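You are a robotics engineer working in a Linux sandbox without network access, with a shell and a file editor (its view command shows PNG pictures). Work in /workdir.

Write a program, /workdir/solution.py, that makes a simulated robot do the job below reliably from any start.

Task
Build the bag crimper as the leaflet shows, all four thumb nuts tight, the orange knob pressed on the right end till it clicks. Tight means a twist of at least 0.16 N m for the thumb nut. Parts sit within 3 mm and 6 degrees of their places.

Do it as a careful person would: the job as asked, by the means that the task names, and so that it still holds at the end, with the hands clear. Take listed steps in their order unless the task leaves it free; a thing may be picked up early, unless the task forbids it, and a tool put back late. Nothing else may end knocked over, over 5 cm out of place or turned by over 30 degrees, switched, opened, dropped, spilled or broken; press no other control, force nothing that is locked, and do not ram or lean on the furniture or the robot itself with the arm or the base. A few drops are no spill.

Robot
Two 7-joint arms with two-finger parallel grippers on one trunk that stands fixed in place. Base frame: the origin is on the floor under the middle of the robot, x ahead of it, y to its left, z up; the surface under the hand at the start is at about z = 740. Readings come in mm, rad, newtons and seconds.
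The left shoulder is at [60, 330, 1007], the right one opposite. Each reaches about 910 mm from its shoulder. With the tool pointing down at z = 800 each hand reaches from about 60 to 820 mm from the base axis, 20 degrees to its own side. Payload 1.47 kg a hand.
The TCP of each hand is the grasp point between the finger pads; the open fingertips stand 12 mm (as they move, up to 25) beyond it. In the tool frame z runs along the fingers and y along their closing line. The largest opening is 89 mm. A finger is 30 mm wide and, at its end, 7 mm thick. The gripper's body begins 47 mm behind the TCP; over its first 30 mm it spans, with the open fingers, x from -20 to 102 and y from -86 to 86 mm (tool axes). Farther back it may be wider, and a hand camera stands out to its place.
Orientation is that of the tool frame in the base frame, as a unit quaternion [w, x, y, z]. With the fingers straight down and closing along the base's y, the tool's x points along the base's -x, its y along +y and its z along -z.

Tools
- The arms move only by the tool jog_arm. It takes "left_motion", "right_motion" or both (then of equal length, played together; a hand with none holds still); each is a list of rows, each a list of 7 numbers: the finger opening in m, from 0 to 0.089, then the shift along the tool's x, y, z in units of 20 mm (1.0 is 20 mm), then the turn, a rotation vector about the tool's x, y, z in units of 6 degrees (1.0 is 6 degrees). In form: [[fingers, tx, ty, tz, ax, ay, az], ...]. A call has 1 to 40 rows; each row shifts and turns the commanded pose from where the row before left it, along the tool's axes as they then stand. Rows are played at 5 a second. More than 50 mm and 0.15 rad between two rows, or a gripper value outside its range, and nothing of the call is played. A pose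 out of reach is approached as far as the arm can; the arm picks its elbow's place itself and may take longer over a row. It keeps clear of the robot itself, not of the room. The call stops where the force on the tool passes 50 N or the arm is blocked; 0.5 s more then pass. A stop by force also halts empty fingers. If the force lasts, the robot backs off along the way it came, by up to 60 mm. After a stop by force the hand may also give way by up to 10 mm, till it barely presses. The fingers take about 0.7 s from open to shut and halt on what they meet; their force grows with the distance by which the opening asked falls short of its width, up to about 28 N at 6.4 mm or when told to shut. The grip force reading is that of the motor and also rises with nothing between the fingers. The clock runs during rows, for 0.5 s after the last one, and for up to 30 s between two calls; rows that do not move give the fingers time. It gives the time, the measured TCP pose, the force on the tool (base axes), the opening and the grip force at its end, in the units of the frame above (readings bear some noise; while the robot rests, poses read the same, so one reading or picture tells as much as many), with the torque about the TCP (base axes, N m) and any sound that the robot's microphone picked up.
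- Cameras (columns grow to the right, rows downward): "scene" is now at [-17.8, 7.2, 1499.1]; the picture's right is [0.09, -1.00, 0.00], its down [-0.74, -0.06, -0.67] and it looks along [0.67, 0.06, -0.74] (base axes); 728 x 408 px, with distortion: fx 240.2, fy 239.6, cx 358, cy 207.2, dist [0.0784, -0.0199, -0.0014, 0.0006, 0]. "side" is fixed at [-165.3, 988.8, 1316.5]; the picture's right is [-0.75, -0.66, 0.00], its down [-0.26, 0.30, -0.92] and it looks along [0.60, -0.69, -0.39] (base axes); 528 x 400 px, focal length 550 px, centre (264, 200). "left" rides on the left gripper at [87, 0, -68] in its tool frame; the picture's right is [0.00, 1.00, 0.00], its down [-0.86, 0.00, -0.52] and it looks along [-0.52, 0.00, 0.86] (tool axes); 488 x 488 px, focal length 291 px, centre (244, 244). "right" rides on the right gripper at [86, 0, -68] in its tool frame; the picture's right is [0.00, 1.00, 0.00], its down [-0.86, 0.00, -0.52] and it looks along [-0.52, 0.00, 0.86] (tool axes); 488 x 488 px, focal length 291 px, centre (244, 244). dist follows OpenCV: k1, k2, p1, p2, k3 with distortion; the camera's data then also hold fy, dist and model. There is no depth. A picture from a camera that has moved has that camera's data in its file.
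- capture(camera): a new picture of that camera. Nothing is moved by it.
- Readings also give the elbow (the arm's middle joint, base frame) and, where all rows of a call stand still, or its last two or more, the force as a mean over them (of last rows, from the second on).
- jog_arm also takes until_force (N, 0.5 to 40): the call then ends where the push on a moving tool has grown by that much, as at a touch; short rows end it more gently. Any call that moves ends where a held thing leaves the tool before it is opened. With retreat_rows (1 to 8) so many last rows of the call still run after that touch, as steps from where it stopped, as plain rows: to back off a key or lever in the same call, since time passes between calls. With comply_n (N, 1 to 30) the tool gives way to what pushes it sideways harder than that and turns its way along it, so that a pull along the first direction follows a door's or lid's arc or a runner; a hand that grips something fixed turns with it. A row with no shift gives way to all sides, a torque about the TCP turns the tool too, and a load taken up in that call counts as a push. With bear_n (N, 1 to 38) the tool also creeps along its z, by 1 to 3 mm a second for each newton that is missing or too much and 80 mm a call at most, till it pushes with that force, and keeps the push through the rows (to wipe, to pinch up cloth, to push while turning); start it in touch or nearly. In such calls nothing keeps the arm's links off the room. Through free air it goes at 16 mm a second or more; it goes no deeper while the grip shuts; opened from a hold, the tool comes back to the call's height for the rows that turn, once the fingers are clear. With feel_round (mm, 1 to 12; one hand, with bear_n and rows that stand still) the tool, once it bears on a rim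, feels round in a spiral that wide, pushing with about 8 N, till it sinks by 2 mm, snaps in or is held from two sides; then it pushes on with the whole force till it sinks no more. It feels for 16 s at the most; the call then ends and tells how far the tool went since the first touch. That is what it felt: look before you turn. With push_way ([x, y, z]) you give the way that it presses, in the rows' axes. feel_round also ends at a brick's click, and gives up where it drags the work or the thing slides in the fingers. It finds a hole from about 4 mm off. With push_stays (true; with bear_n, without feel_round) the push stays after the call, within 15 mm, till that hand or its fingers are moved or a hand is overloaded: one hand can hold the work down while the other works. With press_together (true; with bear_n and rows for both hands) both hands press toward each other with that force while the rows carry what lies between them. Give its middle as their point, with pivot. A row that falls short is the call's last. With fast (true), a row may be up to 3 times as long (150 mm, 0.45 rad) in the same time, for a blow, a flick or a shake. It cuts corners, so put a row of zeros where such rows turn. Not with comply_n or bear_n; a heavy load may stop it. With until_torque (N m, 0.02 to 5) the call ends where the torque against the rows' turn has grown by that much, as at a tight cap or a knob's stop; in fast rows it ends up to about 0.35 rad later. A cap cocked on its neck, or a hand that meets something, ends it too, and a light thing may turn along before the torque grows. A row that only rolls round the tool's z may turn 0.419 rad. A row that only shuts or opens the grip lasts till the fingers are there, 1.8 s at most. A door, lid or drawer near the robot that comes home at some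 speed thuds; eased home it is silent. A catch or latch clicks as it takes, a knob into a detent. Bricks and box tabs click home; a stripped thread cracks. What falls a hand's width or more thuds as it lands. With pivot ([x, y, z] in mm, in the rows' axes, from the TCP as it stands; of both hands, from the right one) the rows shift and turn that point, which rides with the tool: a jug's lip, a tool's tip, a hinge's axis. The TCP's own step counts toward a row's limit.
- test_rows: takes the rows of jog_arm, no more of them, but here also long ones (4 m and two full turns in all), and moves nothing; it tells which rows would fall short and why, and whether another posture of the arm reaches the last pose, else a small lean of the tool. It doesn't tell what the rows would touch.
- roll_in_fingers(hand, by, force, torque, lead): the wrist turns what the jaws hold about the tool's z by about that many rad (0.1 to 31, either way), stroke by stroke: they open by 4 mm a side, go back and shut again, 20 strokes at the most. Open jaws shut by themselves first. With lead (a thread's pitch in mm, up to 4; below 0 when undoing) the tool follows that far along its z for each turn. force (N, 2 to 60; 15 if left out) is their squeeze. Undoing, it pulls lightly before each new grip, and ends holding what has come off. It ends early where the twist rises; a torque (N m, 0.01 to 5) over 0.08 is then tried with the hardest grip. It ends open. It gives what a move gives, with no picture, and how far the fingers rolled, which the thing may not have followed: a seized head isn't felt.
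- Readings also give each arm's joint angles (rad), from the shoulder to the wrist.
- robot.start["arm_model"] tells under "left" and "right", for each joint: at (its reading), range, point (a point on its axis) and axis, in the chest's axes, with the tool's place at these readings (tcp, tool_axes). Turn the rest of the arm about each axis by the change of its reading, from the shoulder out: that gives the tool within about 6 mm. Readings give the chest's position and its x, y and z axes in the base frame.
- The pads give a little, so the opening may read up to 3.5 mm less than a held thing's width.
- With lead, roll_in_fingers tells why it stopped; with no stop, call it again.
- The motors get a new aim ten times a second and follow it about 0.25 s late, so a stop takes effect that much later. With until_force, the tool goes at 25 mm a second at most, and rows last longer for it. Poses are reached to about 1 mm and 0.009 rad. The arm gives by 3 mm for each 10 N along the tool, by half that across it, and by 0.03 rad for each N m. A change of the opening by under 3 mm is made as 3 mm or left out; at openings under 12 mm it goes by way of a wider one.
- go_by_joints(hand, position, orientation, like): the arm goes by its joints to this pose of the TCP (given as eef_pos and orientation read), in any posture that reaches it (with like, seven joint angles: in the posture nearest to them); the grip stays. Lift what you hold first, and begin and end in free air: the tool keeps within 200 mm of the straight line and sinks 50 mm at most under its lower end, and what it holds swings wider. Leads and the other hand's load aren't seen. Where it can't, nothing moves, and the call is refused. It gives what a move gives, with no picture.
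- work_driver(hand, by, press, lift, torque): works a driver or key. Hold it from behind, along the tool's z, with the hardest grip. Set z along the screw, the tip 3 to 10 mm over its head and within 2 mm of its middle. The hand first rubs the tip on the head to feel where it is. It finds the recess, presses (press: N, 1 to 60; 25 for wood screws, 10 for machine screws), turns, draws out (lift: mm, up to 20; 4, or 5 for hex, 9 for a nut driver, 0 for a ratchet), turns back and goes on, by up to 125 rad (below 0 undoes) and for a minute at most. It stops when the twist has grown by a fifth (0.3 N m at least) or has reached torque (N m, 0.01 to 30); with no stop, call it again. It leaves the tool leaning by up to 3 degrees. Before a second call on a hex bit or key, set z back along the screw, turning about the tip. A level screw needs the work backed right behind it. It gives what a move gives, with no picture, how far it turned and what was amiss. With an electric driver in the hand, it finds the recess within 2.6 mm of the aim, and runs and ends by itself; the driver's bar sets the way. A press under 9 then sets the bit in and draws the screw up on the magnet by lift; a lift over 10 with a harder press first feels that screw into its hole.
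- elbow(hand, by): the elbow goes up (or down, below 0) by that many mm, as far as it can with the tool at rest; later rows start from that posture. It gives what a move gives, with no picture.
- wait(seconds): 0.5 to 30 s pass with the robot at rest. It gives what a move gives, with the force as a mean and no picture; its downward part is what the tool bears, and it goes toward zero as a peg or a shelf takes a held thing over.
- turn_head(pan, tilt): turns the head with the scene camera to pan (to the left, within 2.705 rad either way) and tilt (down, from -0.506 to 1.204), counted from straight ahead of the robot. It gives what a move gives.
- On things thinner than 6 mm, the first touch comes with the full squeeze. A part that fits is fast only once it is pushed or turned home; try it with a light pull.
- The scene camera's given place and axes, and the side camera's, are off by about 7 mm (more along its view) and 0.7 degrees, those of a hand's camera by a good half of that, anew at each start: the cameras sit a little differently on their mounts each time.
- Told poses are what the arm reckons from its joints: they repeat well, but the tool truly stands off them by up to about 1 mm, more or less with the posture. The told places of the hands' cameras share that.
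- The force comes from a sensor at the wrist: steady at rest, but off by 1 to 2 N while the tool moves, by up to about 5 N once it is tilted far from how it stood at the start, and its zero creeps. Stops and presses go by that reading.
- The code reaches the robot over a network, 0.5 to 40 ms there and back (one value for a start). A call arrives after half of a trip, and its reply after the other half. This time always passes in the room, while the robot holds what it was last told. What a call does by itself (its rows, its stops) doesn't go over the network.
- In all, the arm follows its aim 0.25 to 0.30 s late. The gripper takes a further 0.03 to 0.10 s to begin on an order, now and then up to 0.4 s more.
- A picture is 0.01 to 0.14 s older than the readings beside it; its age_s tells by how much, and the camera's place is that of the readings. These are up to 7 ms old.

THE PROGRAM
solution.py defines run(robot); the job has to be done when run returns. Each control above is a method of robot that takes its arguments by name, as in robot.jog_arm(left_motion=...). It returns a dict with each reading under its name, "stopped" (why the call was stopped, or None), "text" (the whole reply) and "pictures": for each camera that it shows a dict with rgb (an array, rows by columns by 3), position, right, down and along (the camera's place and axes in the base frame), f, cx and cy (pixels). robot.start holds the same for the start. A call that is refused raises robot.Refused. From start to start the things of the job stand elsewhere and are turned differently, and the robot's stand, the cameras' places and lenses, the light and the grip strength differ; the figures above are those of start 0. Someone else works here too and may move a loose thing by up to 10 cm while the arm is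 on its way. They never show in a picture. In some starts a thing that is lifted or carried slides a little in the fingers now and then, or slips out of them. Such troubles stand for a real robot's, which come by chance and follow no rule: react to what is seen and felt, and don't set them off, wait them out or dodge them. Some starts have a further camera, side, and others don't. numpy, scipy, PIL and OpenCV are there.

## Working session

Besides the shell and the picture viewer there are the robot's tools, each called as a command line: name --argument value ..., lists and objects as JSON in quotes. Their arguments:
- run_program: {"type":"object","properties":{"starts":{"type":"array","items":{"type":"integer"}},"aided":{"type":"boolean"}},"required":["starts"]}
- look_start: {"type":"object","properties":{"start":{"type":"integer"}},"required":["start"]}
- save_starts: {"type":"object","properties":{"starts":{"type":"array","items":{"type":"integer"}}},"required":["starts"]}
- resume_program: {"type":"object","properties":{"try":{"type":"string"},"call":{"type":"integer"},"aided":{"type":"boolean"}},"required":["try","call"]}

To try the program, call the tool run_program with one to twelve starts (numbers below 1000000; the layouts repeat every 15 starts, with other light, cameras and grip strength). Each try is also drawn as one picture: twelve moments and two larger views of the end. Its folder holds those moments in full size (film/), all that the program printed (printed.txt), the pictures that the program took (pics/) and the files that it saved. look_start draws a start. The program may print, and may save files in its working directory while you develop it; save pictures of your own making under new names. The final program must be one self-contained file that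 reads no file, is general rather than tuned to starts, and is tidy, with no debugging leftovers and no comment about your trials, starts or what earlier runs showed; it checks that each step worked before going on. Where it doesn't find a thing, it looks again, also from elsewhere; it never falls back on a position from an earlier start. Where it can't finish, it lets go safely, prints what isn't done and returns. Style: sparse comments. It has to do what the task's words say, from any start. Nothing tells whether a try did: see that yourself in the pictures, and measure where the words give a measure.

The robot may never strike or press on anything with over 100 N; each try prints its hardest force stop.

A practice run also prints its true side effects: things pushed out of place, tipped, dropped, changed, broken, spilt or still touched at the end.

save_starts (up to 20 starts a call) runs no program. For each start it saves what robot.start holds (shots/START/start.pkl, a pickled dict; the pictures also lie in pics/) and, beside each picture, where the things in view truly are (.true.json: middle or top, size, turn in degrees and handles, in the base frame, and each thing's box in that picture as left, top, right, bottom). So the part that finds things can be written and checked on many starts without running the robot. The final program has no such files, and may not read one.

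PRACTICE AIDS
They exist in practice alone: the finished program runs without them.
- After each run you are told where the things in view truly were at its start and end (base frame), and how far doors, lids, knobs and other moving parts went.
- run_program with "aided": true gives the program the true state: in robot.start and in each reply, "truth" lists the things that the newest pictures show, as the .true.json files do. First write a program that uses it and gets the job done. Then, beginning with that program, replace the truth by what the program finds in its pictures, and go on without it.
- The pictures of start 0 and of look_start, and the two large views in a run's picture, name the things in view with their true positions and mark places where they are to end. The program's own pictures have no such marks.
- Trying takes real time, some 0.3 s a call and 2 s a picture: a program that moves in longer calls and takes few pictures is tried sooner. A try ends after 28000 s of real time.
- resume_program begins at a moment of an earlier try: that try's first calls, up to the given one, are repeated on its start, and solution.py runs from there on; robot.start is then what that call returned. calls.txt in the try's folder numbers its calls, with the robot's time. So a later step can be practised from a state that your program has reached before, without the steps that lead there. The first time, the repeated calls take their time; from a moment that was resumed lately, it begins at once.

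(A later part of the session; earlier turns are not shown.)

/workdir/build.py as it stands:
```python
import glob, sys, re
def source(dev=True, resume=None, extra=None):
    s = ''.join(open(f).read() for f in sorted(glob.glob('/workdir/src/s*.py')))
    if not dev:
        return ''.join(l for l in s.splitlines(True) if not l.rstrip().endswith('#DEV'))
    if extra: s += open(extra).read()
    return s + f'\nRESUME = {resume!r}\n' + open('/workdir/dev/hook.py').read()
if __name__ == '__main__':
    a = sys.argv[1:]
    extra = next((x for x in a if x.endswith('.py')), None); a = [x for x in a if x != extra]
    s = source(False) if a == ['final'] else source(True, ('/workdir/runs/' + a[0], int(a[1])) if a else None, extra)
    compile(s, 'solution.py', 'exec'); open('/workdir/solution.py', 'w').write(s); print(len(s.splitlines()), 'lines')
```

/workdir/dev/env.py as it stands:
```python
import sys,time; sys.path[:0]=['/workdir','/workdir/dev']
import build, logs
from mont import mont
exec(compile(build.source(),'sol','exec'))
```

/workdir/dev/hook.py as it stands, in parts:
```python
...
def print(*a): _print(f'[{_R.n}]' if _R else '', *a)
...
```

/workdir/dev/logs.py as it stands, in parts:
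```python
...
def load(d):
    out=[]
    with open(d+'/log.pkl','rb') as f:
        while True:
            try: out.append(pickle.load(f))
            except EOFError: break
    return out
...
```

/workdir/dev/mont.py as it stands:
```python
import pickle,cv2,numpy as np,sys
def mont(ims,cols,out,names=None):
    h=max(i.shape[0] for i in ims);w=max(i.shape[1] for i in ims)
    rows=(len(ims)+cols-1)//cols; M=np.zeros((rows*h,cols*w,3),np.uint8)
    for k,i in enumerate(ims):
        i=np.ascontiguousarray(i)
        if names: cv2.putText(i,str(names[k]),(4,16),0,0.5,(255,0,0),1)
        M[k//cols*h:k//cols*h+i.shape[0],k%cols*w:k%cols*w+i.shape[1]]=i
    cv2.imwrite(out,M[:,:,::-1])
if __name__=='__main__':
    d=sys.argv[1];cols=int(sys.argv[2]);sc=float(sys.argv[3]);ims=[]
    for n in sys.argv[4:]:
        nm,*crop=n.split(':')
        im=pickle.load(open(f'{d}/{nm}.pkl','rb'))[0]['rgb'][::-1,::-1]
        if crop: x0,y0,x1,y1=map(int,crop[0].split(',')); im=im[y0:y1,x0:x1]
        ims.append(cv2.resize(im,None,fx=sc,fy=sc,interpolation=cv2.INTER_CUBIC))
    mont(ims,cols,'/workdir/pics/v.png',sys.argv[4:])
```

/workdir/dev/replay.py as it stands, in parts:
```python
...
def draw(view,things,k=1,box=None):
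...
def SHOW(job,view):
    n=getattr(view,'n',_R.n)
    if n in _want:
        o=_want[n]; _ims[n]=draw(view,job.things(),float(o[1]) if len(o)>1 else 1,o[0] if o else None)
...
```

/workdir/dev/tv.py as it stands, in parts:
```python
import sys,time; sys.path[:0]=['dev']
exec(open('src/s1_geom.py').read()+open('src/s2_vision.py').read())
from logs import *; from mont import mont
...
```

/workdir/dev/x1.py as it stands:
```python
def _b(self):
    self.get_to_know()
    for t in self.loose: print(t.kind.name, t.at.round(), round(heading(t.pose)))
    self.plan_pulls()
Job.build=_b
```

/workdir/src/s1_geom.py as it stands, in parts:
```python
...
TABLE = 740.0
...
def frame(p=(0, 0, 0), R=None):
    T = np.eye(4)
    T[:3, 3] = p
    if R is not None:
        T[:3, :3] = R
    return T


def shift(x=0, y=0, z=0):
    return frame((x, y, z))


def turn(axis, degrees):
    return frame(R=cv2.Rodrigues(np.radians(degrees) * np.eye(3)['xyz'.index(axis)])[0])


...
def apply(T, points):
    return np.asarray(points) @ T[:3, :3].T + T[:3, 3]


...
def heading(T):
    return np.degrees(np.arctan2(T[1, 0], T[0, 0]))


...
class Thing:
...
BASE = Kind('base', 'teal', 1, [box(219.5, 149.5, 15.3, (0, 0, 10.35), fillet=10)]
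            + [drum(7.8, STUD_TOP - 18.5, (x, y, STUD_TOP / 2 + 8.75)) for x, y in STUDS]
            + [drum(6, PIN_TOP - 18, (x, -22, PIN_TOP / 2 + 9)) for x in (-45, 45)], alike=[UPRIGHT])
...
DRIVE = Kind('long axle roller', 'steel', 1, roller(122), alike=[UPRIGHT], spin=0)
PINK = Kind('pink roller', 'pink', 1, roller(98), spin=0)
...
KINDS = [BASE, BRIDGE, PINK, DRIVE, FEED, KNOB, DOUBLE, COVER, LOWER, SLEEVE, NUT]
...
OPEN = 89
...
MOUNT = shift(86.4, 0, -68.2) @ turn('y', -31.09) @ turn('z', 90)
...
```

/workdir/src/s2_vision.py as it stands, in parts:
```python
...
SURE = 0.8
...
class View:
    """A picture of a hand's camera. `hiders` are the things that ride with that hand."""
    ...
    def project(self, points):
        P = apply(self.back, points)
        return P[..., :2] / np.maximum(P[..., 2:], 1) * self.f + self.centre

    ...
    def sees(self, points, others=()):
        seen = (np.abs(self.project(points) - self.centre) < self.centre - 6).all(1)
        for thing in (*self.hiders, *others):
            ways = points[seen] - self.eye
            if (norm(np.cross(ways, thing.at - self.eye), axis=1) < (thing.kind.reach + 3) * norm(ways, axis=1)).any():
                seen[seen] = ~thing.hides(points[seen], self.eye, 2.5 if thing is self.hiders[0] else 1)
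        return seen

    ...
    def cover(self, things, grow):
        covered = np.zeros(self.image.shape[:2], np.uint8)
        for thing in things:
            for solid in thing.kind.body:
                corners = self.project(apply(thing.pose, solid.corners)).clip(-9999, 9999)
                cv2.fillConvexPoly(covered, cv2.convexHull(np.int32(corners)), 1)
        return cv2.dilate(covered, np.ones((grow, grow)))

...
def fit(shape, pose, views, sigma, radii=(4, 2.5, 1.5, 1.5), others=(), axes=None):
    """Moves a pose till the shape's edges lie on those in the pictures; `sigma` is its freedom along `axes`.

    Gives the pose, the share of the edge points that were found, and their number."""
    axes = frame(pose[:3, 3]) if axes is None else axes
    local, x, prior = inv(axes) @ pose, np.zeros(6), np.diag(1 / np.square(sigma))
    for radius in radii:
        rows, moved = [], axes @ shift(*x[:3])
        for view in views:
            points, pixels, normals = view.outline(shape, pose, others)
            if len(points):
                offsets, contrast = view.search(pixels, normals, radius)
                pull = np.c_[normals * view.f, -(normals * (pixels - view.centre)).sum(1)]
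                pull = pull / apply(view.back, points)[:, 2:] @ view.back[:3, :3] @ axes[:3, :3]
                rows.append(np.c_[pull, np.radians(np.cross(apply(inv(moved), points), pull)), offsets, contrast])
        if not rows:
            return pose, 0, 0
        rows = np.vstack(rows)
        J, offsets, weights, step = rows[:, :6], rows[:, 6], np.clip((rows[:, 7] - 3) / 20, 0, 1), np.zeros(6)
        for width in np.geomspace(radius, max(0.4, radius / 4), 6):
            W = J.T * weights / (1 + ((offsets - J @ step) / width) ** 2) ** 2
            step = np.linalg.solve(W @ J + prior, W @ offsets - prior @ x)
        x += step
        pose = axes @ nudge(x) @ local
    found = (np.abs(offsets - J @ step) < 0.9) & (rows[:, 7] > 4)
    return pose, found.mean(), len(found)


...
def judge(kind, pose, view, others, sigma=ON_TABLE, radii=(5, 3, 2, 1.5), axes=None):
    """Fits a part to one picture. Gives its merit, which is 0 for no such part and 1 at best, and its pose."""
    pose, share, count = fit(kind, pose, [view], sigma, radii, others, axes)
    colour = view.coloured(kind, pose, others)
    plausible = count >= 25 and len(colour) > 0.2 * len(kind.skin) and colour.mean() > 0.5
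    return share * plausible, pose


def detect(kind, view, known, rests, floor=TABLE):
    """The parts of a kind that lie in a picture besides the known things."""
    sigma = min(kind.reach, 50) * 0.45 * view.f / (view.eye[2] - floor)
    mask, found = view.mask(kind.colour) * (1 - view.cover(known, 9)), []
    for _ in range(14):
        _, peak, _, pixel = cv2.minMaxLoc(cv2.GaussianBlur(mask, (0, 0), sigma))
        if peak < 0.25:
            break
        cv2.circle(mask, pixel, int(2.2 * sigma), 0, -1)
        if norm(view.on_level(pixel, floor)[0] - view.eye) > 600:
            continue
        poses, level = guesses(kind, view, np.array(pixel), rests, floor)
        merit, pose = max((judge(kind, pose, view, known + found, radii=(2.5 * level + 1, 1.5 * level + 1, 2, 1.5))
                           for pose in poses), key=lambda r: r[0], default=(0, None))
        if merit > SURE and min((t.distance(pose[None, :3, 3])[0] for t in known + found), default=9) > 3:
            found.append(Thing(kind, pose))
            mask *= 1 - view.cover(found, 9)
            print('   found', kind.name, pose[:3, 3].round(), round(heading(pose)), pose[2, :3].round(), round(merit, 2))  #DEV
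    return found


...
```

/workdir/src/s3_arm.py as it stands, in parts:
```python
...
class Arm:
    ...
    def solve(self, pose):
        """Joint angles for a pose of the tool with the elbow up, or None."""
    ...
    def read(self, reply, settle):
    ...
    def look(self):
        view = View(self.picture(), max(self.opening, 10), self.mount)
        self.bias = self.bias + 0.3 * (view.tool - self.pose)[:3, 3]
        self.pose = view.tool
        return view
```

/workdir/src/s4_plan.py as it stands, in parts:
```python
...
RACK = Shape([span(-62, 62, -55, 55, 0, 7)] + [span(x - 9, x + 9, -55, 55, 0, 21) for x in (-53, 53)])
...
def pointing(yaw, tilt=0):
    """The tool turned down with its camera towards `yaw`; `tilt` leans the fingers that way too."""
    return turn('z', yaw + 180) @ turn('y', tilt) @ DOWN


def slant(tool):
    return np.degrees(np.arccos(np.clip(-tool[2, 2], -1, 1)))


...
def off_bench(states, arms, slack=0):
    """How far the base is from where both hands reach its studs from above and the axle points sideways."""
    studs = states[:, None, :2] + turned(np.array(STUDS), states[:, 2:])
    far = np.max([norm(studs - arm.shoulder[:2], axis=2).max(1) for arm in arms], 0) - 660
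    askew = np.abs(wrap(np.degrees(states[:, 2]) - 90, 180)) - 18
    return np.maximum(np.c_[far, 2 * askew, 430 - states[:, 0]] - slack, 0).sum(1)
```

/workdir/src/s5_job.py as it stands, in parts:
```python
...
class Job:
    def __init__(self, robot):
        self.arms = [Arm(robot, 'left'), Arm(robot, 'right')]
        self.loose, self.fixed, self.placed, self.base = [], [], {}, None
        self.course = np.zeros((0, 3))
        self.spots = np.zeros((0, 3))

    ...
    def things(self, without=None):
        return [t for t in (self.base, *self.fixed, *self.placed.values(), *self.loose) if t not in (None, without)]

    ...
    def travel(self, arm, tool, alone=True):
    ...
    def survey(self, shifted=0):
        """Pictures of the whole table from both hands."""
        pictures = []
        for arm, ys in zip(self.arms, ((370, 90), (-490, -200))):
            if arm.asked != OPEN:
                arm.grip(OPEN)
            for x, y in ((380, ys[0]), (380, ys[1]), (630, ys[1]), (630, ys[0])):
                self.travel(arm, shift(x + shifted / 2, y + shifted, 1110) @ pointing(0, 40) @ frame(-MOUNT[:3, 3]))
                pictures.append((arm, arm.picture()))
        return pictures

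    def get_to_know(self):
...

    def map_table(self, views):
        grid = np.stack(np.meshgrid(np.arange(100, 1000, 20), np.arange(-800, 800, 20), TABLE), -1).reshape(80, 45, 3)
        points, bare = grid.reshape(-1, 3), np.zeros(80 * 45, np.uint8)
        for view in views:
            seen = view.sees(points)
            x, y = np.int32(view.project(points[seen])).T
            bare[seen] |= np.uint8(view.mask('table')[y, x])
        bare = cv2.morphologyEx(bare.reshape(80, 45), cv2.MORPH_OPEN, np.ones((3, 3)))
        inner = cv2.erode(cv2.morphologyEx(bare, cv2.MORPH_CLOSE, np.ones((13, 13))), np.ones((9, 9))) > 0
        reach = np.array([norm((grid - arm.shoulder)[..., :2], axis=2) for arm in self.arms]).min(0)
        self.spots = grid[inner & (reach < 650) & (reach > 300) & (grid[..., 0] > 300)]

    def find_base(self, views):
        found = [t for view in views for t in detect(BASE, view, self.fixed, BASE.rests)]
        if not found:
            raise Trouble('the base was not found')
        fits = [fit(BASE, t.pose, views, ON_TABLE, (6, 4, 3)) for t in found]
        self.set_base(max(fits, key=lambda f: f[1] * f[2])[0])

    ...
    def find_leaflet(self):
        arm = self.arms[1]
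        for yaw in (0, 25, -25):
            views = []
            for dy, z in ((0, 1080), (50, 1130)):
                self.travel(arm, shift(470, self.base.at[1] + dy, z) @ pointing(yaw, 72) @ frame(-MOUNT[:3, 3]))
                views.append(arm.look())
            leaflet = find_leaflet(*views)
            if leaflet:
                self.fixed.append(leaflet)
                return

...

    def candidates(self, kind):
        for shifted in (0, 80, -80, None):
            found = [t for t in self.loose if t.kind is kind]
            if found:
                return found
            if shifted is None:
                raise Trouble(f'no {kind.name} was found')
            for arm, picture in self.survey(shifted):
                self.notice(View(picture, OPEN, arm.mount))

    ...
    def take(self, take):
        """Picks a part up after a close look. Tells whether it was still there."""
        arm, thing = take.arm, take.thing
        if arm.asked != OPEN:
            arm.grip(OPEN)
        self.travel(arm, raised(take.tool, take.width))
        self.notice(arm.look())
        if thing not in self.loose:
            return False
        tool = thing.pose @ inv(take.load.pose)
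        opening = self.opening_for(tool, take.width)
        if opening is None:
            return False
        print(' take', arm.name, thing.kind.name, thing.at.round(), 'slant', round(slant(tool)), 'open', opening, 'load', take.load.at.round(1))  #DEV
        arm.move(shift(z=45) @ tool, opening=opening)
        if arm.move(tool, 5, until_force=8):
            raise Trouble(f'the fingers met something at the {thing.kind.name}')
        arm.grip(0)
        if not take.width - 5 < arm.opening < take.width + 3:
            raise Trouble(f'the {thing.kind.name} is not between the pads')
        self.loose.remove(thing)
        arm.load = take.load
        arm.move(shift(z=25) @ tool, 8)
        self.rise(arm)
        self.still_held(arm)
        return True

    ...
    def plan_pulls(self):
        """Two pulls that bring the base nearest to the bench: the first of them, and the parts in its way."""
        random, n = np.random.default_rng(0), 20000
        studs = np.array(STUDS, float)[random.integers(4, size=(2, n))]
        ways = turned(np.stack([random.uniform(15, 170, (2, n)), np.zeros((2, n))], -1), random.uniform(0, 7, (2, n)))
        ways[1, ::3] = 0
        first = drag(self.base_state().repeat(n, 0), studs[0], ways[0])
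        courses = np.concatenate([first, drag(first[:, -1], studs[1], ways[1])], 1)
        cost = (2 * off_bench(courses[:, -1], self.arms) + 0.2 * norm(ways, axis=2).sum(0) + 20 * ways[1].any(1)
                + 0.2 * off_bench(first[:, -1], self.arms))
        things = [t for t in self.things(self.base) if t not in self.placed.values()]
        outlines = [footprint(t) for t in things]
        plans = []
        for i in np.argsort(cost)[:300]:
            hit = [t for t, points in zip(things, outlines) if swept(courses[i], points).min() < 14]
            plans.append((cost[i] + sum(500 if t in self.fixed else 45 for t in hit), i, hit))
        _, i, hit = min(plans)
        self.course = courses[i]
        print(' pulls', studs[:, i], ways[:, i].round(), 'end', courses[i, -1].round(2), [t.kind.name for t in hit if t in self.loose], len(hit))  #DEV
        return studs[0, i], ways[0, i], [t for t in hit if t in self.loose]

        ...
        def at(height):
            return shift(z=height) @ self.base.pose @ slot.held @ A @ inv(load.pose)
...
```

```bash
cd /workdir && python - <<'EOF'
s=open('src/s5_job.py').read()
s=s.replace("""            for x, y in ((380, ys[0]), (380, ys[1]), (630, ys[1]), (630, ys[0])):
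                self.travel(arm, shift(x + shifted / 2, y + shifted, 1110) @ pointing(0, 40) @ frame(-MOUNT[:3, 3]))
""","""            for x, y, tilt in ((400, ys[0], 28), (400, ys[1], 28), (640, ys[1], 40), (640, ys[0], 40)):
                self.travel(arm, viewpoint(x, y + shifted, 1110, shifted / 4, tilt))
""")
s=s.replace("self.travel(arm, shift(470, self.base.at[1] + dy, z) @ pointing(yaw, 72) @ frame(-MOUNT[:3, 3]))","self.travel(arm, viewpoint(540, self.base.at[1] + dy, z, yaw, 62))")
open('src/s5_job.py','w').write(s)
s=open('src/s4_plan.py').read()
s=s.replace("def slant(","""def viewpoint(x, y, z, yaw, tilt):
    return shift(x, y, z) @ pointing(yaw, tilt) @ frame(-MOUNT[:3, 3])


def slant(""")
open('src/s4_plan.py','w').write(s)
EOF
python - <<'EOF'
exec(open('/workdir/dev/env.py').read())
L=logs.load('/workdir/runs/007_start14')
class R: start=L[0][2]
job=Job(R)
for arm, ys in zip(job.arms, ((370, 90), (-490, -200))):
  for sh in(0,80,-80):
    print([None if q is None else q[3:6].round(1).tolist() for q in [arm.solve(viewpoint(x,y+sh,1110,sh/4,t)) for x,y,t in ((400, ys[0], 28), (400, ys[1], 28), (640, ys[1], 40), (640, ys[0], 40))]])
for y in(-330,-200,-100,0,100):
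    print([None if q is None else q[3:6].round(1).tolist() for q in [arm.solve(viewpoint(540,y+dy,z,yaw,62)) for yaw in(0,25,-25) for dy,z in((0,1080),(50,1130))]])
EOF
cd /workdir; python build.py dev/x1.py
```

```text
 [[2.9, 0.1, 0.9], [2.6, -0.4, 0.8], [2.1, -0.7, 0.4], [2.3, 0.2, 0.2]]
 [[2.8, -0.0, 0.8], [2.6, -0.4, 1.0], [2.1, -0.8, 0.6], [2.3, -0.4, 0.2]]
 [[2.9, 0.1, 0.9], [2.5, -0.3, 0.7], [2.0, -0.4, 0.3], [2.3, 0.6, 0.3]]
 [[2.7, 0.3, 0.8], [2.8, -0.2, 0.8], [2.2, -0.6, 0.3], [2.2, 0.6, 0.3]]
 [[2.7, 0.3, 1.0], [2.7, -0.1, 0.7], [2.2, 0.0, 0.2], [2.2, 0.8, 0.5]]
 [[2.7, 0.2, 0.7], [2.8, -0.3, 0.9], [2.2, -0.8, 0.5], [2.2, 0.1, 0.2]]
 [[2.8, -0.0, -0.7], [2.7, 0.2, -0.4], [2.5, 2.0, 0.4], [2.6, 0.8, -0.3], [2.5, -2.0, 0.4], [2.5, -1.6, 0.5]]
 [[2.7, -0.5, -0.6], [2.4, -1.9, 0.3], [2.7, 0.2, -0.6], [2.6, -0.3, -0.5], [2.4, -1.6, 0.8], [2.3, -1.4, 0.9]]
 [[2.3, -1.9, 0.5], [2.2, -1.6, 0.5], [2.6, 0.0, -0.6], [2.5, 0.5, -0.5], [2.2, -1.4, 0.9], [2.1, -1.3, 1.0]]
 [[2.1, -1.7, 0.6], [2.0, -1.5, 0.7], [2.1, -2.5, 0.2], [2.0, -2.0, 0.2], [1.9, -1.3, 1.1], [1.7, -1.2, 1.2]]
 [[1.9, -1.5, 0.7], [1.7, -1.3, 0.8], [1.9, -2.1, 0.3], [1.8, -1.6, 0.2], [1.6, -1.1, 1.2], [1.3, -1.0, 1.3]]
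1295 lines
```

run_program --starts '[14]' --aided true

```text
start 14: the program ran to its end; ended at 33 s after 22 calls; force stops 0; side effects: none; picture: runs/008_start14/film.png
truly, at the start (base frame, mm): crimper base middle [659.0, -206.0, 810.0], turned -90.0 degrees; feed block middle [507.0, -267.0, 762.0], turned 96.0 degrees; lower bearing middle [414.0, -318.0, 755.0], turned 139.0 degrees; lower bearing middle [795.0, 92.0, 755.0], turned -169.0 degrees; double bearing middle [564.0, 146.0, 755.0], turned -119.0 degrees; double bearing middle [765.0, -174.0, 755.0], turned -1.0 degrees; bearing cover middle [450.0, -148.0, 749.0], turned -104.0 degrees; bearing cover middle [300.0, -88.0, 749.0], turned -61.0 degrees; long axle roller middle [562.0, -424.0, 764.0], turned -71.0 degrees; pink roller middle [594.0, -479.0, 764.0], turned -71.0 degrees; spring sleeve middle [530.0, -162.0, 750.0], turned -133.0 degrees; spring sleeve middle [656.0, -45.0, 750.0], turned 21.0 degrees; spring sleeve middle [488.0, -91.0, 750.0], turned -2.0 degrees; spring sleeve middle [597.0, 64.0, 750.0], turned -67.0 degrees; crimper bridge middle [709.0, -652.0, 747.0], turned -98.0 degrees; thumb nut middle [673.0, 48.0, 748.0], turned -126.0 degrees
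truly, at the end (base frame, mm): crimper base middle [659.0, -206.0, 810.0], turned -90.0 degrees; feed block middle [507.0, -267.0, 762.0], turned 96.0 degrees; lower bearing middle [414.0, -318.0, 755.0], turned 139.0 degrees; lower bearing middle [795.0, 92.0, 755.0], turned -169.0 degrees; double bearing middle [564.0, 146.0, 755.0], turned -119.0 degrees; double bearing middle [765.0, -174.0, 755.0], turned -1.0 degrees; bearing cover middle [450.0, -148.0, 749.0], turned -104.0 degrees; bearing cover middle [300.0, -88.0, 749.0], turned -61.0 degrees; long axle roller middle [562.0, -424.0, 764.0], turned -71.0 degrees; pink roller middle [594.0, -479.0, 764.0], turned -71.0 degrees; spring sleeve middle [530.0, -162.0, 750.0], turned -133.0 degrees; spring sleeve middle [656.0, -45.0, 750.0], turned 21.0 degrees; spring sleeve middle [488.0, -91.0, 750.0], turned -2.0 degrees; spring sleeve middle [597.0, 64.0, 750.0], turned -67.0 degrees; crimper bridge middle [709.0, -652.0, 747.0], turned -98.0 degrees; thumb nut middle [673.0, 48.0, 748.0], turned -126.0 degrees
[-0.  1. -0.] 0.93
[22]    found spring sleeve [ 531. -161.  750.] 0 [-0.  0.  1.] 0.97
[22]    found spring sleeve [597.  65. 750.] 0 [-0.  0.  1.] 0.96
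[22]    found spring sleeve [489. -90. 750.] 0 [0. 0. 1.] 0.99
[22]    lost spring sleeve [667. -49. 749.] 0.0
[22]    found lower bearing [796.  92. 755.] 101 [ 0. -0.  1.] 0.96
[22]    found spring sleeve [657. -45. 750.] 0 [-0. -0.  1.] 0.99
[22]    found thumb nut [675.  48. 750.] 0 [ 0. -0.  1.] 0.91
[22]    found thumb nut [851. 264. 750.] 0 [ 0. -0.  1.] 0.87
[22]    found long axle roller [555. 650. 764.] 1 [-0. -0.  1.] 0.83
[22]    found thumb nut [819. 163. 750.] 0 [0. 0. 1.] 0.84
[22]    found long axle roller [ 571. -421.  764.] -161 [ 0. -0.  1.] 0.88
[22]    found feed block [ 504. -268.  762.] 96 [-0. -0.  1.] 0.92
[22]    found knob [ 572. -650.  752.] 0 [-0.  0.  1.] 0.89
[22]    found lower bearing [ 412. -319.  755.] 49 [-0.  0.  1.] 0.96
[22]    found pink roller [ 594. -486.  754.] 19 [-0. -0.  1.] 0.93
[22]    found bearing cover [299. -88. 749.] 28 [0. 0. 1.] 0.98
[22]    found feed block [ 576. -473.  762.] 19 [-0. -0.  1.] 0.86
[22]    found double bearing [ 763. -173.  755.] 89 [-0. -0.  1.] 0.99
[22]    lost feed block [ 576. -473.  762.] 0.0
[22]    found bridge [ 708. -653.  747.] 82 [-0. -0.  1.] 0.99
[22]    found thumb nut [ 577. -398.  753.] -150 [-0.  1. -0.] 0.83
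[22]    found thumb nut [ 530. -413.  753.] -165 [ 0.  1. -0.] 0.81
[22] double bearing [565. 146. 755.] 151
[22] thumb nut [447. 223. 750.] 0
[22] thumb nut [462. 652. 754.] 77
[22] bearing cover [ 449. -148.  749.] 166
[22] spring sleeve [ 529. -162.  750.] 0
[22] spring sleeve [595.  63. 750.] 0
[22] spring sleeve [487. -91. 750.] 0
[22] lower bearing [797.  91. 755.] 101
[22] spring sleeve [654. -45. 750.] 0
[22] thumb nut [671.  46. 750.] 0
[22] thumb nut [853. 265. 751.] 0
[22] long axle roller [555. 650. 764.] 1
[22] thumb nut [819. 163. 750.] 0
[22] long axle roller [ 572. -421.  764.] -161
[22] feed block [ 506. -268.  762.] 96
[22] knob [ 572. -650.  752.] 0
[22] lower bearing [ 414. -318.  755.] 49
[22] pink roller [ 594. -486.  754.] 19
[22] bearing cover [299. -88. 749.] 28
[22] double bearing [ 763. -173.  755.] 89
[22] bridge [ 708. -653.  747.] 82
[22] thumb nut [ 577. -398.  753.] -150
[22] thumb nut [ 530. -413.  753.] -165
[22]  pulls [[85. 50.]
 [85. -6.]] [[-48. 143.]
 [  0.   0.]] end [591.85 -75.75  -1.34] ['spring sleeve', 'spring sleeve', 'thumb nut'] 3
[22] END sim 33.1 real 89 cpu 36
```

```bash
cd /workdir && head -20 runs/008_start14/printed.txt | cut -c1-170; cat > dev/x2.py <<'EOF'
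def _b(self):
    V=[]; n0=Job.notice
    def notice(self,v): v.n=1000+len(V); V.append(v); n0(self,v)
    Job.notice=notice
    self.get_to_know()
    _m.mont([cv2.resize(draw(v,[t for t in self.things() if t.kind is not RACK or 1],1)[::-1,::-1],None,fx=.75,fy=.75,interpolation=cv2.INTER_AREA) for v in V],4,'/workdir/pics/v.png')
Job.build=_b
EOF
python dev/replay.py 008_start14 dev/x2.py >/dev/null
```

```text
[18] mount [-2.9  0.   1.3] [-0.   -0.    0.06]
[18] mount [ 1.4 -2.2  4.2] [ 0.02 -0.07 -0.11]
[18]    found base [ 704. -205.  740.] 90 [ 0. -0.  1.] 0.81
[18]    found base [ 655. -208.  740.] -90 [-0. -0.  1.] 0.96
[18]    found base [ 657. -206.  740.] -89 [-0.  0.  1.] 0.94
[18]    found base [ 658. -206.  740.] -89 [-0. -0.  1.] 0.94
[18]    found base [ 657. -208.  740.] -90 [-0. -0.  1.] 0.93
[22] leaflet 128 155 [ 856. -233.  860.] [ 0.86 -0.01 -0.51] [-190. -189.  197.  199.] 243.5346064460286
[22]    found double bearing [564. 146. 755.] 151 [-0.  0.  1.] 0.94
[22]    found thumb nut [447. 224. 750.] 0 [-0.  0.  1.] 0.93
[22]    found thumb nut [462. 652. 754.] 77 [0. 1. 0.] 0.84
[22]    found bearing cover [ 451. -148.  749.] 166 [0. 0. 1.] 0.97
[22]    found spring sleeve [667. -49. 749.] 150 [-0.  1. -0.] 0.93
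[22]    found spring sleeve [ 531. -161.  750.] 0 [-0.  0.  1.] 0.97
[22]    found spring sleeve [597.  65. 750.] 0 [-0.  0.  1.] 0.96
[22]    found spring sleeve [489. -90. 750.] 0 [0. 0. 1.] 0.99
[22]    lost spring sleeve [667. -49. 749.] 0.0
[22]    found lower bearing [796.  92. 755.] 101 [ 0. -0.  1.] 0.96
[22]    found spring sleeve [657. -45. 750.] 0 [-0. -0.  1.] 0.99
[22]    found thumb nut [675.  48. 750.] 0 [ 0. -0.  1.] 0.91
```

View /workdir/pics/v.png

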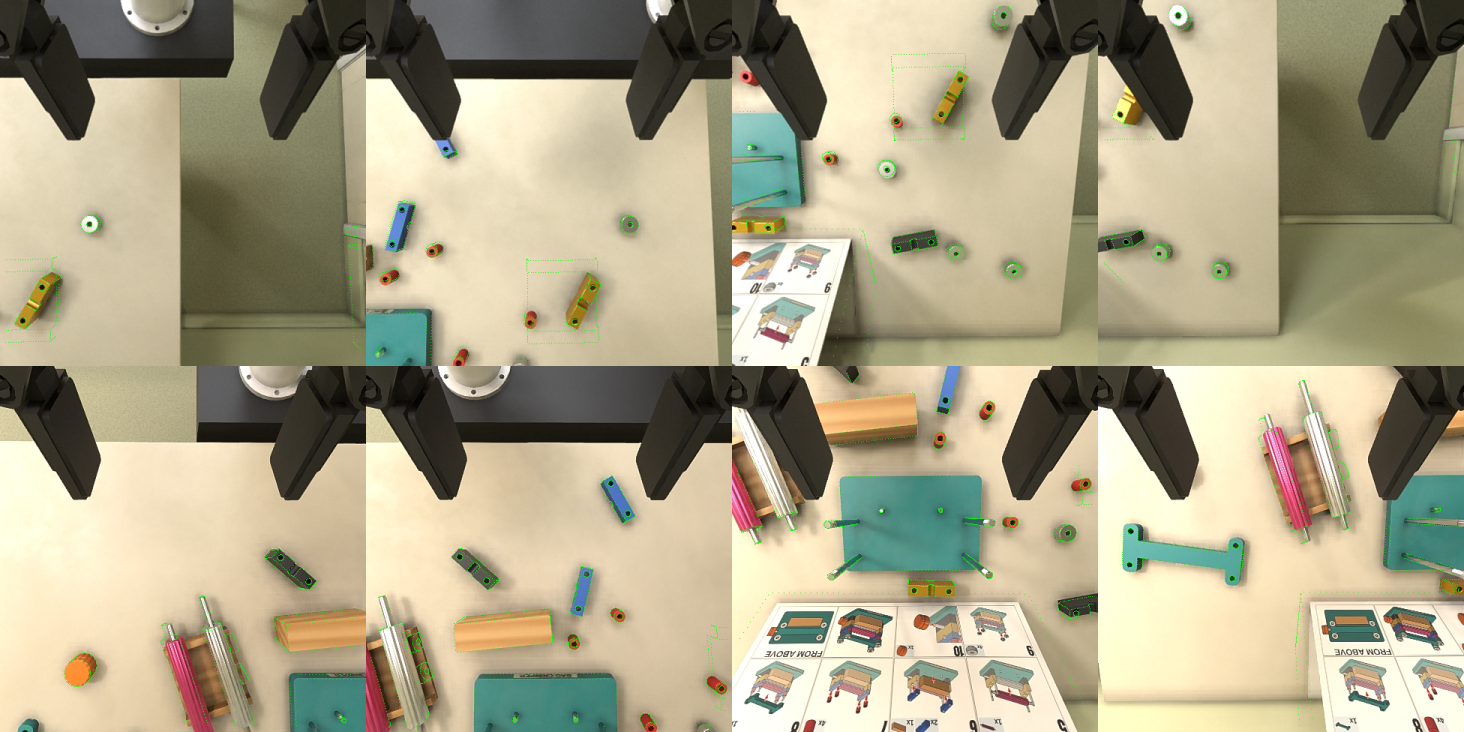

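```bash
cd /workdir && python - <<'EOF'
s=open('src/s2_vision.py').read()
s=s.replace('''def detect(kind, view, known, rests, floor=TABLE):
    """The parts of a kind that lie in a picture besides the known things."""''','''def detect(kind, view, known, rests, within, floor=TABLE):
    """The parts of a kind that lie in a picture `within` an outline on the table, besides the known things."""''')
s=s.replace('''    mask, found = view.mask(kind.colour) * (1 - view.cover(known, 9)), []
''','''    area = cv2.convexHull(np.int32(view.project(within[apply(view.back, within)[:, 2] > 60])))
    mask, found = view.mask(kind.colour) * cv2.fillConvexPoly(np.zeros(view.image.shape[:2], np.uint8), area, 1), []
    mask *= 1 - view.cover(known, 9)
''')
s=s.replace("`within` an outline on the table","`within` some points' hull")
open('src/s2_vision.py','w').write(s)
s=open('src/s5_job.py').read()
a=s.index("        for view in views:\n            self.notice(view)"); b=s.index("    def map_table")
s=s[:a]+'''        self.discover(views, [PINK, DRIVE])
        rollers = [self.candidates(kind)[0] for kind in (PINK, DRIVE)]
        middle = (rollers[0].at + rollers[1].at) / 2
        self.fixed.append(Thing(RACK, frame((*middle[:2], TABLE)) @ turn('z', heading(rollers[0].pose))))
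        self.discover(views, KINDS[1:])
        self.notice(views)

'''+s[b:]
s=s.replace("""        inner = cv2.erode(cv2.morphologyEx(bare, cv2.MORPH_CLOSE, np.ones((13, 13))), np.ones((9, 9))) > 0
""","""        patches = cv2.connectedComponents(bare)[1]
        top = np.argwhere(patches == np.bincount(patches[patches > 0], minlength=2).argmax())[:, ::-1]
        top = cv2.fillConvexPoly(bare * 0, cv2.convexHull(np.int32(top)), 1)
        self.top, inner = grid[cv2.dilate(top, None) > 0], cv2.erode(top, np.ones((9, 9))) > 0
""")
s=s.replace("self.spots = np.zeros((0, 3))","self.top = self.spots = None")
s=s.replace("detect(BASE, view, self.fixed, BASE.rests)","detect(BASE, view, self.fixed, BASE.rests, self.top)")
a=s.index("    def notice("); b=s.index("    def candidates")
s=s[:a]+'''    def missing(self, kind):
        return sum(t.kind is kind for t in self.things()) < kind.count

    def discover(self, views, kinds, tipped=False):
        for kind, view in itertools.product(kinds, views):
            if sum(slot.kind is kind for slot in self.placed) < kind.count and (self.missing(kind) or not tipped):
                self.loose += detect(kind, view, self.things(), kind.rests if tipped else kind.rests[:1], self.top)

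    def notice(self, views):
        """Brings the list of loose parts up to date with new pictures."""
        for thing in list(self.loose):
            others = self.things(thing)
            fits = [judge(thing.kind, thing.pose, view, others) for view in views
                    if view.sees(apply(thing.pose, thing.kind.skin), others).mean() > 0.7]
            if fits and np.mean([merit for merit, _ in fits]) > SURE - 0.15:
                thing.pose = max(fits, key=lambda f: f[0])[1]
            elif fits:
                print('   lost', thing.kind.name, thing.at.round(), [round(m, 2) for m, _ in fits])  #DEV
                self.loose.remove(thing)
        self.discover(views, KINDS[1:])
        self.discover(views, KINDS[1:], True)
        for view in views: SHOW(self, view)  #DEV

'''+s[b:]
s=s.replace("""            for arm, picture in self.survey(shifted):
                self.notice(View(picture, OPEN, arm.mount))""","""            self.notice([View(picture, OPEN, arm.mount) for arm, picture in self.survey(shifted)])""")
s=s.replace("self.notice(arm.look())","self.notice([arm.look()])")
s=s.replace("cost = (2 * off_bench(courses[:, -1], self.arms)","cost = (5 * off_bench(courses[:, -1], self.arms)")
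s=s.replace("studs[:, i], ways[:, i].round()","studs[:, i].tolist(), ways[:, i].round().tolist()")
open('src/s5_job.py','w').write(s)
EOF
python dev/replay.py 008_start14 dev/x1.py | grep -v "found [bdsflkp]" | cut -c1-200
```

```text
[18] mount [-2.9  0.   1.3] [-0.   -0.    0.06]
[18] mount [ 1.4 -2.2  4.2] [ 0.02 -0.07 -0.11]
[22] leaflet 128 155 [ 856. -233.  860.] [ 0.86 -0.01 -0.51] [-190. -189.  197.  199.] 243.5346064460286
[22]    found thumb nut [447. 224. 750.] 0 [-0.  0.  1.] 0.93
[22]    found thumb nut [675.  48. 750.] 0 [ 0. -0.  1.] 0.91
[22]    found thumb nut [851. 264. 750.] 0 [ 0. -0.  1.] 0.87
[22]    found thumb nut [819. 163. 750.] 0 [0. 0. 1.] 0.84
[22] pink roller [ 592. -480.  764.] 19
[22] long axle roller [ 572. -421.  764.] -161
[22] bridge [ 708. -653.  747.] 82
[22] feed block [ 506. -268.  762.] 96
[22] knob [ 572. -650.  752.] 0
[22] double bearing [565. 146. 755.] 151
[22] double bearing [ 763. -173.  755.] 89
[22] bearing cover [ 449. -148.  749.] 166
[22] bearing cover [299. -88. 749.] 28
[22] lower bearing [796.  92. 755.] 101
[22] lower bearing [ 414. -318.  755.] 49
[22] spring sleeve [ 529. -162.  750.] 0
[22] spring sleeve [598.  65. 750.] 0
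[22] spring sleeve [489. -90. 750.] 0
[22] spring sleeve [657. -45. 750.] 0
[22] thumb nut [446. 223. 750.] 0
[22] thumb nut [671.  46. 750.] 0
[22] thumb nut [851. 264. 750.] 0
[22] thumb nut [819. 163. 750.] 0
[22]  pulls [[-85.0, -6.0], [85.0, -6.0]] [[-105.0, 65.0], [-64.0, 150.0]] end [527.72  19.56  -1.22] ['double bearing', 'spring sleeve', 'spring sleeve', 'spring sleeve', 'spring sleeve'] 5
[22] END sim 33.1 real 18 cpu 18
```

```bash
cd /workdir && python build.py
```

```text
1302 lines
```

run_program --starts '[9,14]' --aided true

```text
start 9: the program ran to its end; ended at 188 s after 106 calls; force stops 0; side effects: press low0 is still touched; picture: runs/009_start9/film.png
truly, at the start (base frame, mm): crimper base middle [626.0, -41.0, 810.0], turned -82.0 degrees; feed block middle [371.0, -272.0, 762.0], turned -11.0 degrees; lower bearing middle [428.0, -84.0, 755.0], turned -80.0 degrees; lower bearing middle [466.0, 106.0, 755.0], turned -124.0 degrees; double bearing middle [455.0, 295.0, 755.0], turned 176.0 degrees; double bearing middle [555.0, 132.0, 755.0], turned -175.0 degrees; bearing cover middle [538.0, 353.0, 749.0], turned 110.0 degrees; bearing cover middle [623.0, 426.0, 749.0], turned -172.0 degrees; long axle roller middle [636.0, -278.0, 764.0], turned -97.0 degrees; pink roller middle [640.0, -341.0, 764.0], turned -97.0 degrees; spring sleeve middle [448.0, 187.0, 750.0], turned 91.0 degrees; spring sleeve middle [410.0, -41.0, 750.0], turned 96.0 degrees; spring sleeve middle [492.0, 413.0, 750.0], turned 40.0 degrees; spring sleeve middle [733.0, 431.0, 750.0], turned -10.0 degrees; crimper bridge middle [834.0, -492.0, 747.0], turned 66.0 degrees; thumb nut middle [656.0, 147.0, 748.0], turned -119.0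 degrees
truly, at the end (base frame, mm): crimper base middle [456.0, -81.0, 810.0], turned -108.0 degrees; feed block middle [371.0, -272.0, 762.0], turned -11.0 degrees; lower bearing middle [452.0, -168.0, 894.0], turned -108.0 degrees; lower bearing middle [503.0, -6.0, 879.0], turned -108.0 degrees; double bearing middle [455.0, 295.0, 755.0], turned 176.0 degrees; double bearing middle [555.0, 132.0, 755.0], turned -175.0 degrees; bearing cover middle [538.0, 353.0, 749.0], turned 110.0 degrees; bearing cover middle [623.0, 426.0, 749.0], turned -172.0 degrees; long axle roller middle [636.0, -278.0, 764.0], turned -97.0 degrees; pink roller middle [640.0, -341.0, 764.0], turned -97.0 degrees; spring sleeve middle [448.0, 187.0, 750.0], turned 91.0 degrees; spring sleeve middle [361.0, 1.0, 750.0], turned 96.0 degrees; spring sleeve middle [492.0, 413.0, 750.0], turned 40.0 degrees; spring sleeve middle [733.0, 431.0, 750.0], turned -10.0 degrees; crimper bridge middle [834.0, -492.0, 747.0], turned 66.0 degrees; thumb nut middle [656.0, 147.0, 748.0], turned -119.0 degrees
 in row 12 (right hand): the force on the tool changed by as much as was asked; the [ 0.  -0.3  0.7] [-0.3 -0.1 -2.2]
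[51]  pulls [[85.0, -6.0], [-85.0, 50.0]] [[-161.0, -24.0], [-80.0, 27.0]] end [463.84 -79.02  -1.81] [] 0
[53]    base fit 0.92 [627.8 -39.5 740.7] [0.04 0.03 0.  ] -82.55
[57]    pulled right 0 [6.3 3.3 0. ] [-0.01 -0.02 -0.01] 8.0 [-1.8 -2.2  1.3]
[62]    base fit 0.92 [534.5 -81.5 740.1] [0.02 0.01 0.  ] -128.1
[62]    base [535. -81. 740.] -128 expected 525 -79 -123
[62]  pulls [[-85.0, 50.0], [85.0, 50.0]] [[-100.0, 28.0], [0.0, 0.0]] end [453.2  -84.85  -1.87] [] 0
[64]    base fit 0.91 [533.6 -80.4 739.8] [0.14 0.03 0.  ] -128.3
[68]    pulled right 0 [ 5.5  4.8 -0.4] [-0.01 -0.03  0.03] 7.6 [-1.4 -2.   0.6]
[73]    base fit 0.95 [455.9 -78.9 739.7] [0.11 0.02 0.  ] -108.0
[73]    base [456. -79. 740.] -108 expected 453 -85 -107
[73] SLOT lower bearing at -85, 22
[76]  take left lower bearing [466. 107. 755.] slant 0 open 42.0 load [ 0.  0. 20.]
[83]    load 0.84 [-1. -0. 23.] change [-1. -0.  3.] [ 0.  -0.2 -0. ] open 18.0
[83]    base fit 0.86 [456.  -79.2 738.5] [ 0.2  -0.03  0.  ] -107.87
[85]    load 0.85 [-1.1 -0.  23.1] change [-0. -0.  0.] [ 0.  0. -0.] open 18.0
[85]    base fit 0.81 [455.4 -79.4 737.9] [ 0.24 -0.05  0.  ] -107.86
[85]    off [-0.4  0.5 -0.4] drop 12
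[86]    in [-0.7 -0.2 -0.5] [ 0.5 -0.3  0.3]
[87]    stop stopped in row 5 (left hand): the force on the tool changed by as much as was asked; the c [0.1 0.  0.6] [  0.4   0.4 -89.4]
[88]    stop stopped in row 3 (left hand): the force on the tool changed by as much as was asked; the c [-0.2  0.3  0.4] [ 0.1  0.  -3. ]
[88]    down [-0.2  0.3  0.4] [   0.2    0.  -104.7]
[93]    base fit 0.7 [455.6 -79.4 737.6] [ 0.26 -0.06  0.  ] -107.78
[93]    seated 0.0 [ 2.3  0.3 -2.8]
[93] SLOT lower bearing at 85, 22
[96]  take right lower bearing [341.  81. 755.] slant 0 open 42.0 load [ 0. -0. 20.]
[103]    load 0.91 [-0.5  0.1 19.5] change [-0.5  0.1 -0.5] [ 0.  -0.   0.1] open 18.0
[103]    base fit 0.83 [457.5 -79.1 738.1] [ 0.25 -0.01  0.  ] -108.05
[105]    load 0.95 [-0.4  0.1 19.4] change [ 0.1  0.  -0.1] [0. 0. 0.] open 18.0
[105]    base fit 0.85 [457.1 -79.9 738.8] [0.24 0.03 0.  ] -107.97
[105]    off [ 0.6 -0.4  0.4] drop 12
[106]    stop stopped in row 8 (right hand): the force on the tool changed by as much as was asked; the  [-0.5  0.  -0.1] [  0.4  -0.4 -11.4]
[106] Not done: the lower bearing at 85, 22 did not go in
[106] END sim 188.5 real 530 cpu 42

start 14: the program ran to its end; ended at 297 s after 179 calls; force stops 0; side effects: none; picture: runs/009_start14/film.png
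truly, at the start (base frame, mm): crimper base middle [659.0, -206.0, 810.0], turned -90.0 degrees; feed block middle [507.0, -267.0, 762.0], turned 96.0 degrees; lower bearing middle [414.0, -318.0, 755.0], turned 139.0 degrees; lower bearing middle [795.0, 92.0, 755.0], turned -169.0 degrees; double bearing middle [564.0, 146.0, 755.0], turned -119.0 degrees; double bearing middle [765.0, -174.0, 755.0], turned -1.0 degrees; bearing cover middle [450.0, -148.0, 749.0], turned -104.0 degrees; bearing cover middle [300.0, -88.0, 749.0], turned -61.0 degrees; long axle roller middle [562.0, -424.0, 764.0], turned -71.0 degrees; pink roller middle [594.0, -479.0, 764.0], turned -71.0 degrees; spring sleeve middle [530.0, -162.0, 750.0], turned -133.0 degrees; spring sleeve middle [656.0, -45.0, 750.0], turned 21.0 degrees; spring sleeve middle [488.0, -91.0, 750.0], turned -2.0 degrees; spring sleeve middle [597.0, 64.0, 750.0], turned -67.0 degrees; crimper bridge middle [709.0, -652.0, 747.0], turned -98.0 degrees; thumb nut middle [673.0, 48.0, 748.0], turned -126.0 degrees
truly, at the end (base frame, mm): crimper base middle [518.0, -18.0, 810.0], turned -88.0 degrees; feed block middle [507.0, -267.0, 762.0], turned 96.0 degrees; lower bearing middle [331.0, -267.0, 754.0], turned -51.0 degrees; lower bearing middle [538.0, 67.0, 879.0], turned -88.0 degrees; double bearing middle [564.0, 146.0, 755.0], turned -119.0 degrees; double bearing middle [765.0, -174.0, 755.0], turned -1.0 degrees; bearing cover middle [361.0, -159.0, 749.0], turned -45.0 degrees; bearing cover middle [300.0, -88.0, 749.0], turned -61.0 degrees; long axle roller middle [562.0, -424.0, 764.0], turned -71.0 degrees; pink roller middle [594.0, -479.0, 764.0], turned -71.0 degrees; spring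 sleeve middle [402.0, -240.0, 750.0], turned -134.0 degrees; spring sleeve middle [438.0, -242.0, 748.0], turned -86.0 degrees; spring sleeve middle [433.0, -204.0, 748.0], turned -104.0 degrees; spring sleeve middle [662.0, 98.0, 750.0], turned -66.0 degrees; crimper bridge middle [709.0, -652.0, 747.0], turned -98.0 degrees; thumb nut middle [673.0, 48.0, 748.0], turned -126.0 degrees
] -72 expected 598 -73 -69
[108]  pulls [[85.0, 50.0], [-85.0, -6.0]] [[-116.0, 52.0], [0.0, 0.0]] end [508.63 -12.04  -1.5 ] [] 0
[110]    base fit 0.91 [607.  -80.2 739.9] [-0.19  0.05 -0.  ] -71.79
[114]    pulled right 0 [ 5.9 -7.5 -0.2] [-0.18 -0.11 -0.02] 7.7 [-3.9  8.1  0.1]
[119]    base fit 0.9 [516.7 -19.1 739.7] [-0.09 -0.01  0.  ] -87.91
[119]    base [517. -19. 740.] -88 expected 509 -12 -86
[119] SLOT lower bearing at -85, 22
[123]    lost double bearing [ 764. -174.  755.] [np.float64(0.0)]
[123]  take left lower bearing [795.  91. 755.] slant 45 open 42.0 load [-4.4 -0.  19.1]
[129]    load 0.91 [-5.7 -0.  20. ] change [-1.3 -0.   0.9] [-0.  -0.1  0. ] open 17.9
[129]  set down lower bearing [680. 180. 755.] slant 45
[138]  take left lower bearing [681. 180. 755.] slant 0 open 42.0 load [ 0.  0. 20.]
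[145]    load 0.94 [-1.4  0.  20.8] change [-1.4  0.   0.8] [ 0.  -0.3 -0. ] open 17.9
[145]    base fit 0.94 [518.5 -18.4 739.4] [-0.08  0.01 -0.  ] -87.82
[147]    load 0.92 [-1.4  0.  20.8] change [ 0.  0. -0.] [ 0.  0. -0.] open 17.9
[147]    base fit 0.95 [518.4 -18.4 739.2] [-0.08 -0.01  0.  ] -87.81
[147]    off [-0.3 -0.1 -0.3] drop 12
[148]    in [-0.3 -0.1 -0.9] [-0.1  0.2  0.9]
[149]    stop stopped in row 4 (left hand): the force on the tool changed by as much as was asked; the c [-0.8  0.9  0.2] [ -0.4   0.2 -90.9]
[150]    stop stopped in row 3 (left hand): the force on the tool changed by as much as was asked; the c [-0.5  0.7  0.6] [ 0.3  0.  -3.3]
[150]    down [-0.5  0.7  0.6] [  -0.1    0.4 -105.9]
[155]    base fit 0.73 [518.3 -18.6 739.2] [-0.07 -0.01  0.  ] -87.84
[155]    seated 0.2 [-2.9  0.2  2.4]
[155] SLOT lower bearing at 85, 22
[172]    lost long axle roller [ 572. -421.  764.] [np.float64(0.0), np.float64(0.87), np.float64(0.9)]
[172]    lost spring sleeve [ 440. -280.  750.] [np.float64(0.0), np.float64(0.0), np.float64(0.0)]
[172]    found long axle roller [ 573. -420.  764.] -161 [-0.  0.  1.] 0.87
[172]    found double bearing [ 763. -173.  755.] 88 [-0. -0.  1.] 1.0
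[172]    found lower bearing [ 412. -319.  755.] 49 [-0.  0.  1.] 0.96
[172]    found spring sleeve [ 436. -244.  749.] -87 [-0.  1. -0.] 0.9
[174]  take right lower bearing [ 414. -319.  755.] slant 0 open 42.0 load [-0.  0. 20.]
[179]    stop stopped in row 7 (right hand): the held thing left the tool; the commanded pose is now the [-0.1  0.1 -0.3] [ 0.4 -0.1  0.4]
[179] Not done: the lower bearing slipped out
[179] END sim 296.8 real 681 cpu 41
```

```bash
cd /workdir && head -60 runs/009_start9/printed.txt | grep -v "found" | cut -c1-190 | head -24; time python dev/replay.py 009_start9 85:120,100,360,340:2 93:120,100,360,340:2 105:120,100,360,340:2 > /dev/null
```

```text
[18] mount [ 3.7 -2.6  5.7] [0.01 0.03 0.05]
[18] mount [4.9 3.  3.2] [-0.03 -0.   -0.12]
[22] leaflet 154 176 [863. -54. 862.] [ 0.87  0.02 -0.49] [-203. -203.  196.  200.] 226.37168477539063
[22]    lost knob [ 434. -460.  752.] [np.float64(0.0), np.float64(0.0)]
[22]    lost double bearing [455. 298. 755.] [np.float64(0.0), np.float64(0.0), np.float64(0.82)]
[22]    lost thumb nut [653. 148. 751.] [np.float64(0.82), np.float64(0.75), np.float64(0.0), np.float64(0.8)]
[22]  pulls [[85.0, -6.0], [-85.0, 50.0]] [[-161.0, -24.0], [-80.0, 27.0]] end [463.84 -79.02  -1.81] ['lower bearing', 'spring sleeve'] 2
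[24]  take right spring sleeve [410. -40. 750.] slant 0 open 27.0 load [ 0. -0. 18.]
[30]    load 0.83 [-2.4 -0.  19.7] change [-2.4 -0.   1.7] [-0.  -0.6 -0. ] open 18.0
[30]  set down spring sleeve [360.   0. 750.] slant 1
[33]    stop stopped in row 12 (right hand): the force on the tool changed by as much as was asked; the [0.4 0.  0.7] [ 0.2  0.1 -0.3]
[36]  pulls [[85.0, -6.0], [-85.0, 50.0]] [[-161.0, -24.0], [-80.0, 27.0]] end [463.84 -79.02  -1.81] ['lower bearing'] 1
[39]  take right lower bearing [428. -83. 755.] slant 0 open 42.0 load [ 0.  0. 20.]
[45]    load 0.97 [-0.6  0.  19.9] change [-0.6  0.  -0.1] [ 0.   0.1 -0. ] open 18.0
[45]  set down lower bearing [340.  80. 755.] slant 0
[48]    stop stopped in row 12 (right hand): the force on the tool changed by as much as was asked; the [ 0.  -0.3  0.7] [-0.3 -0.1 -2.2]
[51]  pulls [[85.0, -6.0], [-85.0, 50.0]] [[-161.0, -24.0], [-80.0, 27.0]] end [463.84 -79.02  -1.81] [] 0
[53]    base fit 0.92 [627.8 -39.5 740.7] [0.04 0.03 0.  ] -82.55
[57]    pulled right 0 [6.3 3.3 0. ] [-0.01 -0.02 -0.01] 8.0 [-1.8 -2.2  1.3]
[62]    base fit 0.92 [534.5 -81.5 740.1] [0.02 0.01 0.  ] -128.1
[62]    base [535. -81. 740.] -128 expected 525 -79 -123
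[62]  pulls [[-85.0, 50.0], [85.0, 50.0]] [[-100.0, 28.0], [0.0, 0.0]] end [453.2  -84.85  -1.87] [] 0
[64]    base fit 0.91 [533.6 -80.4 739.8] [0.14 0.03 0.  ] -128.3
[68]    pulled right 0 [ 5.5  4.8 -0.4] [-0.01 -0.03  0.03] 7.6 [-1.4 -2.   0.6]
real	0m44.944s
user	0m43.410s
sys	0m0.570s
```

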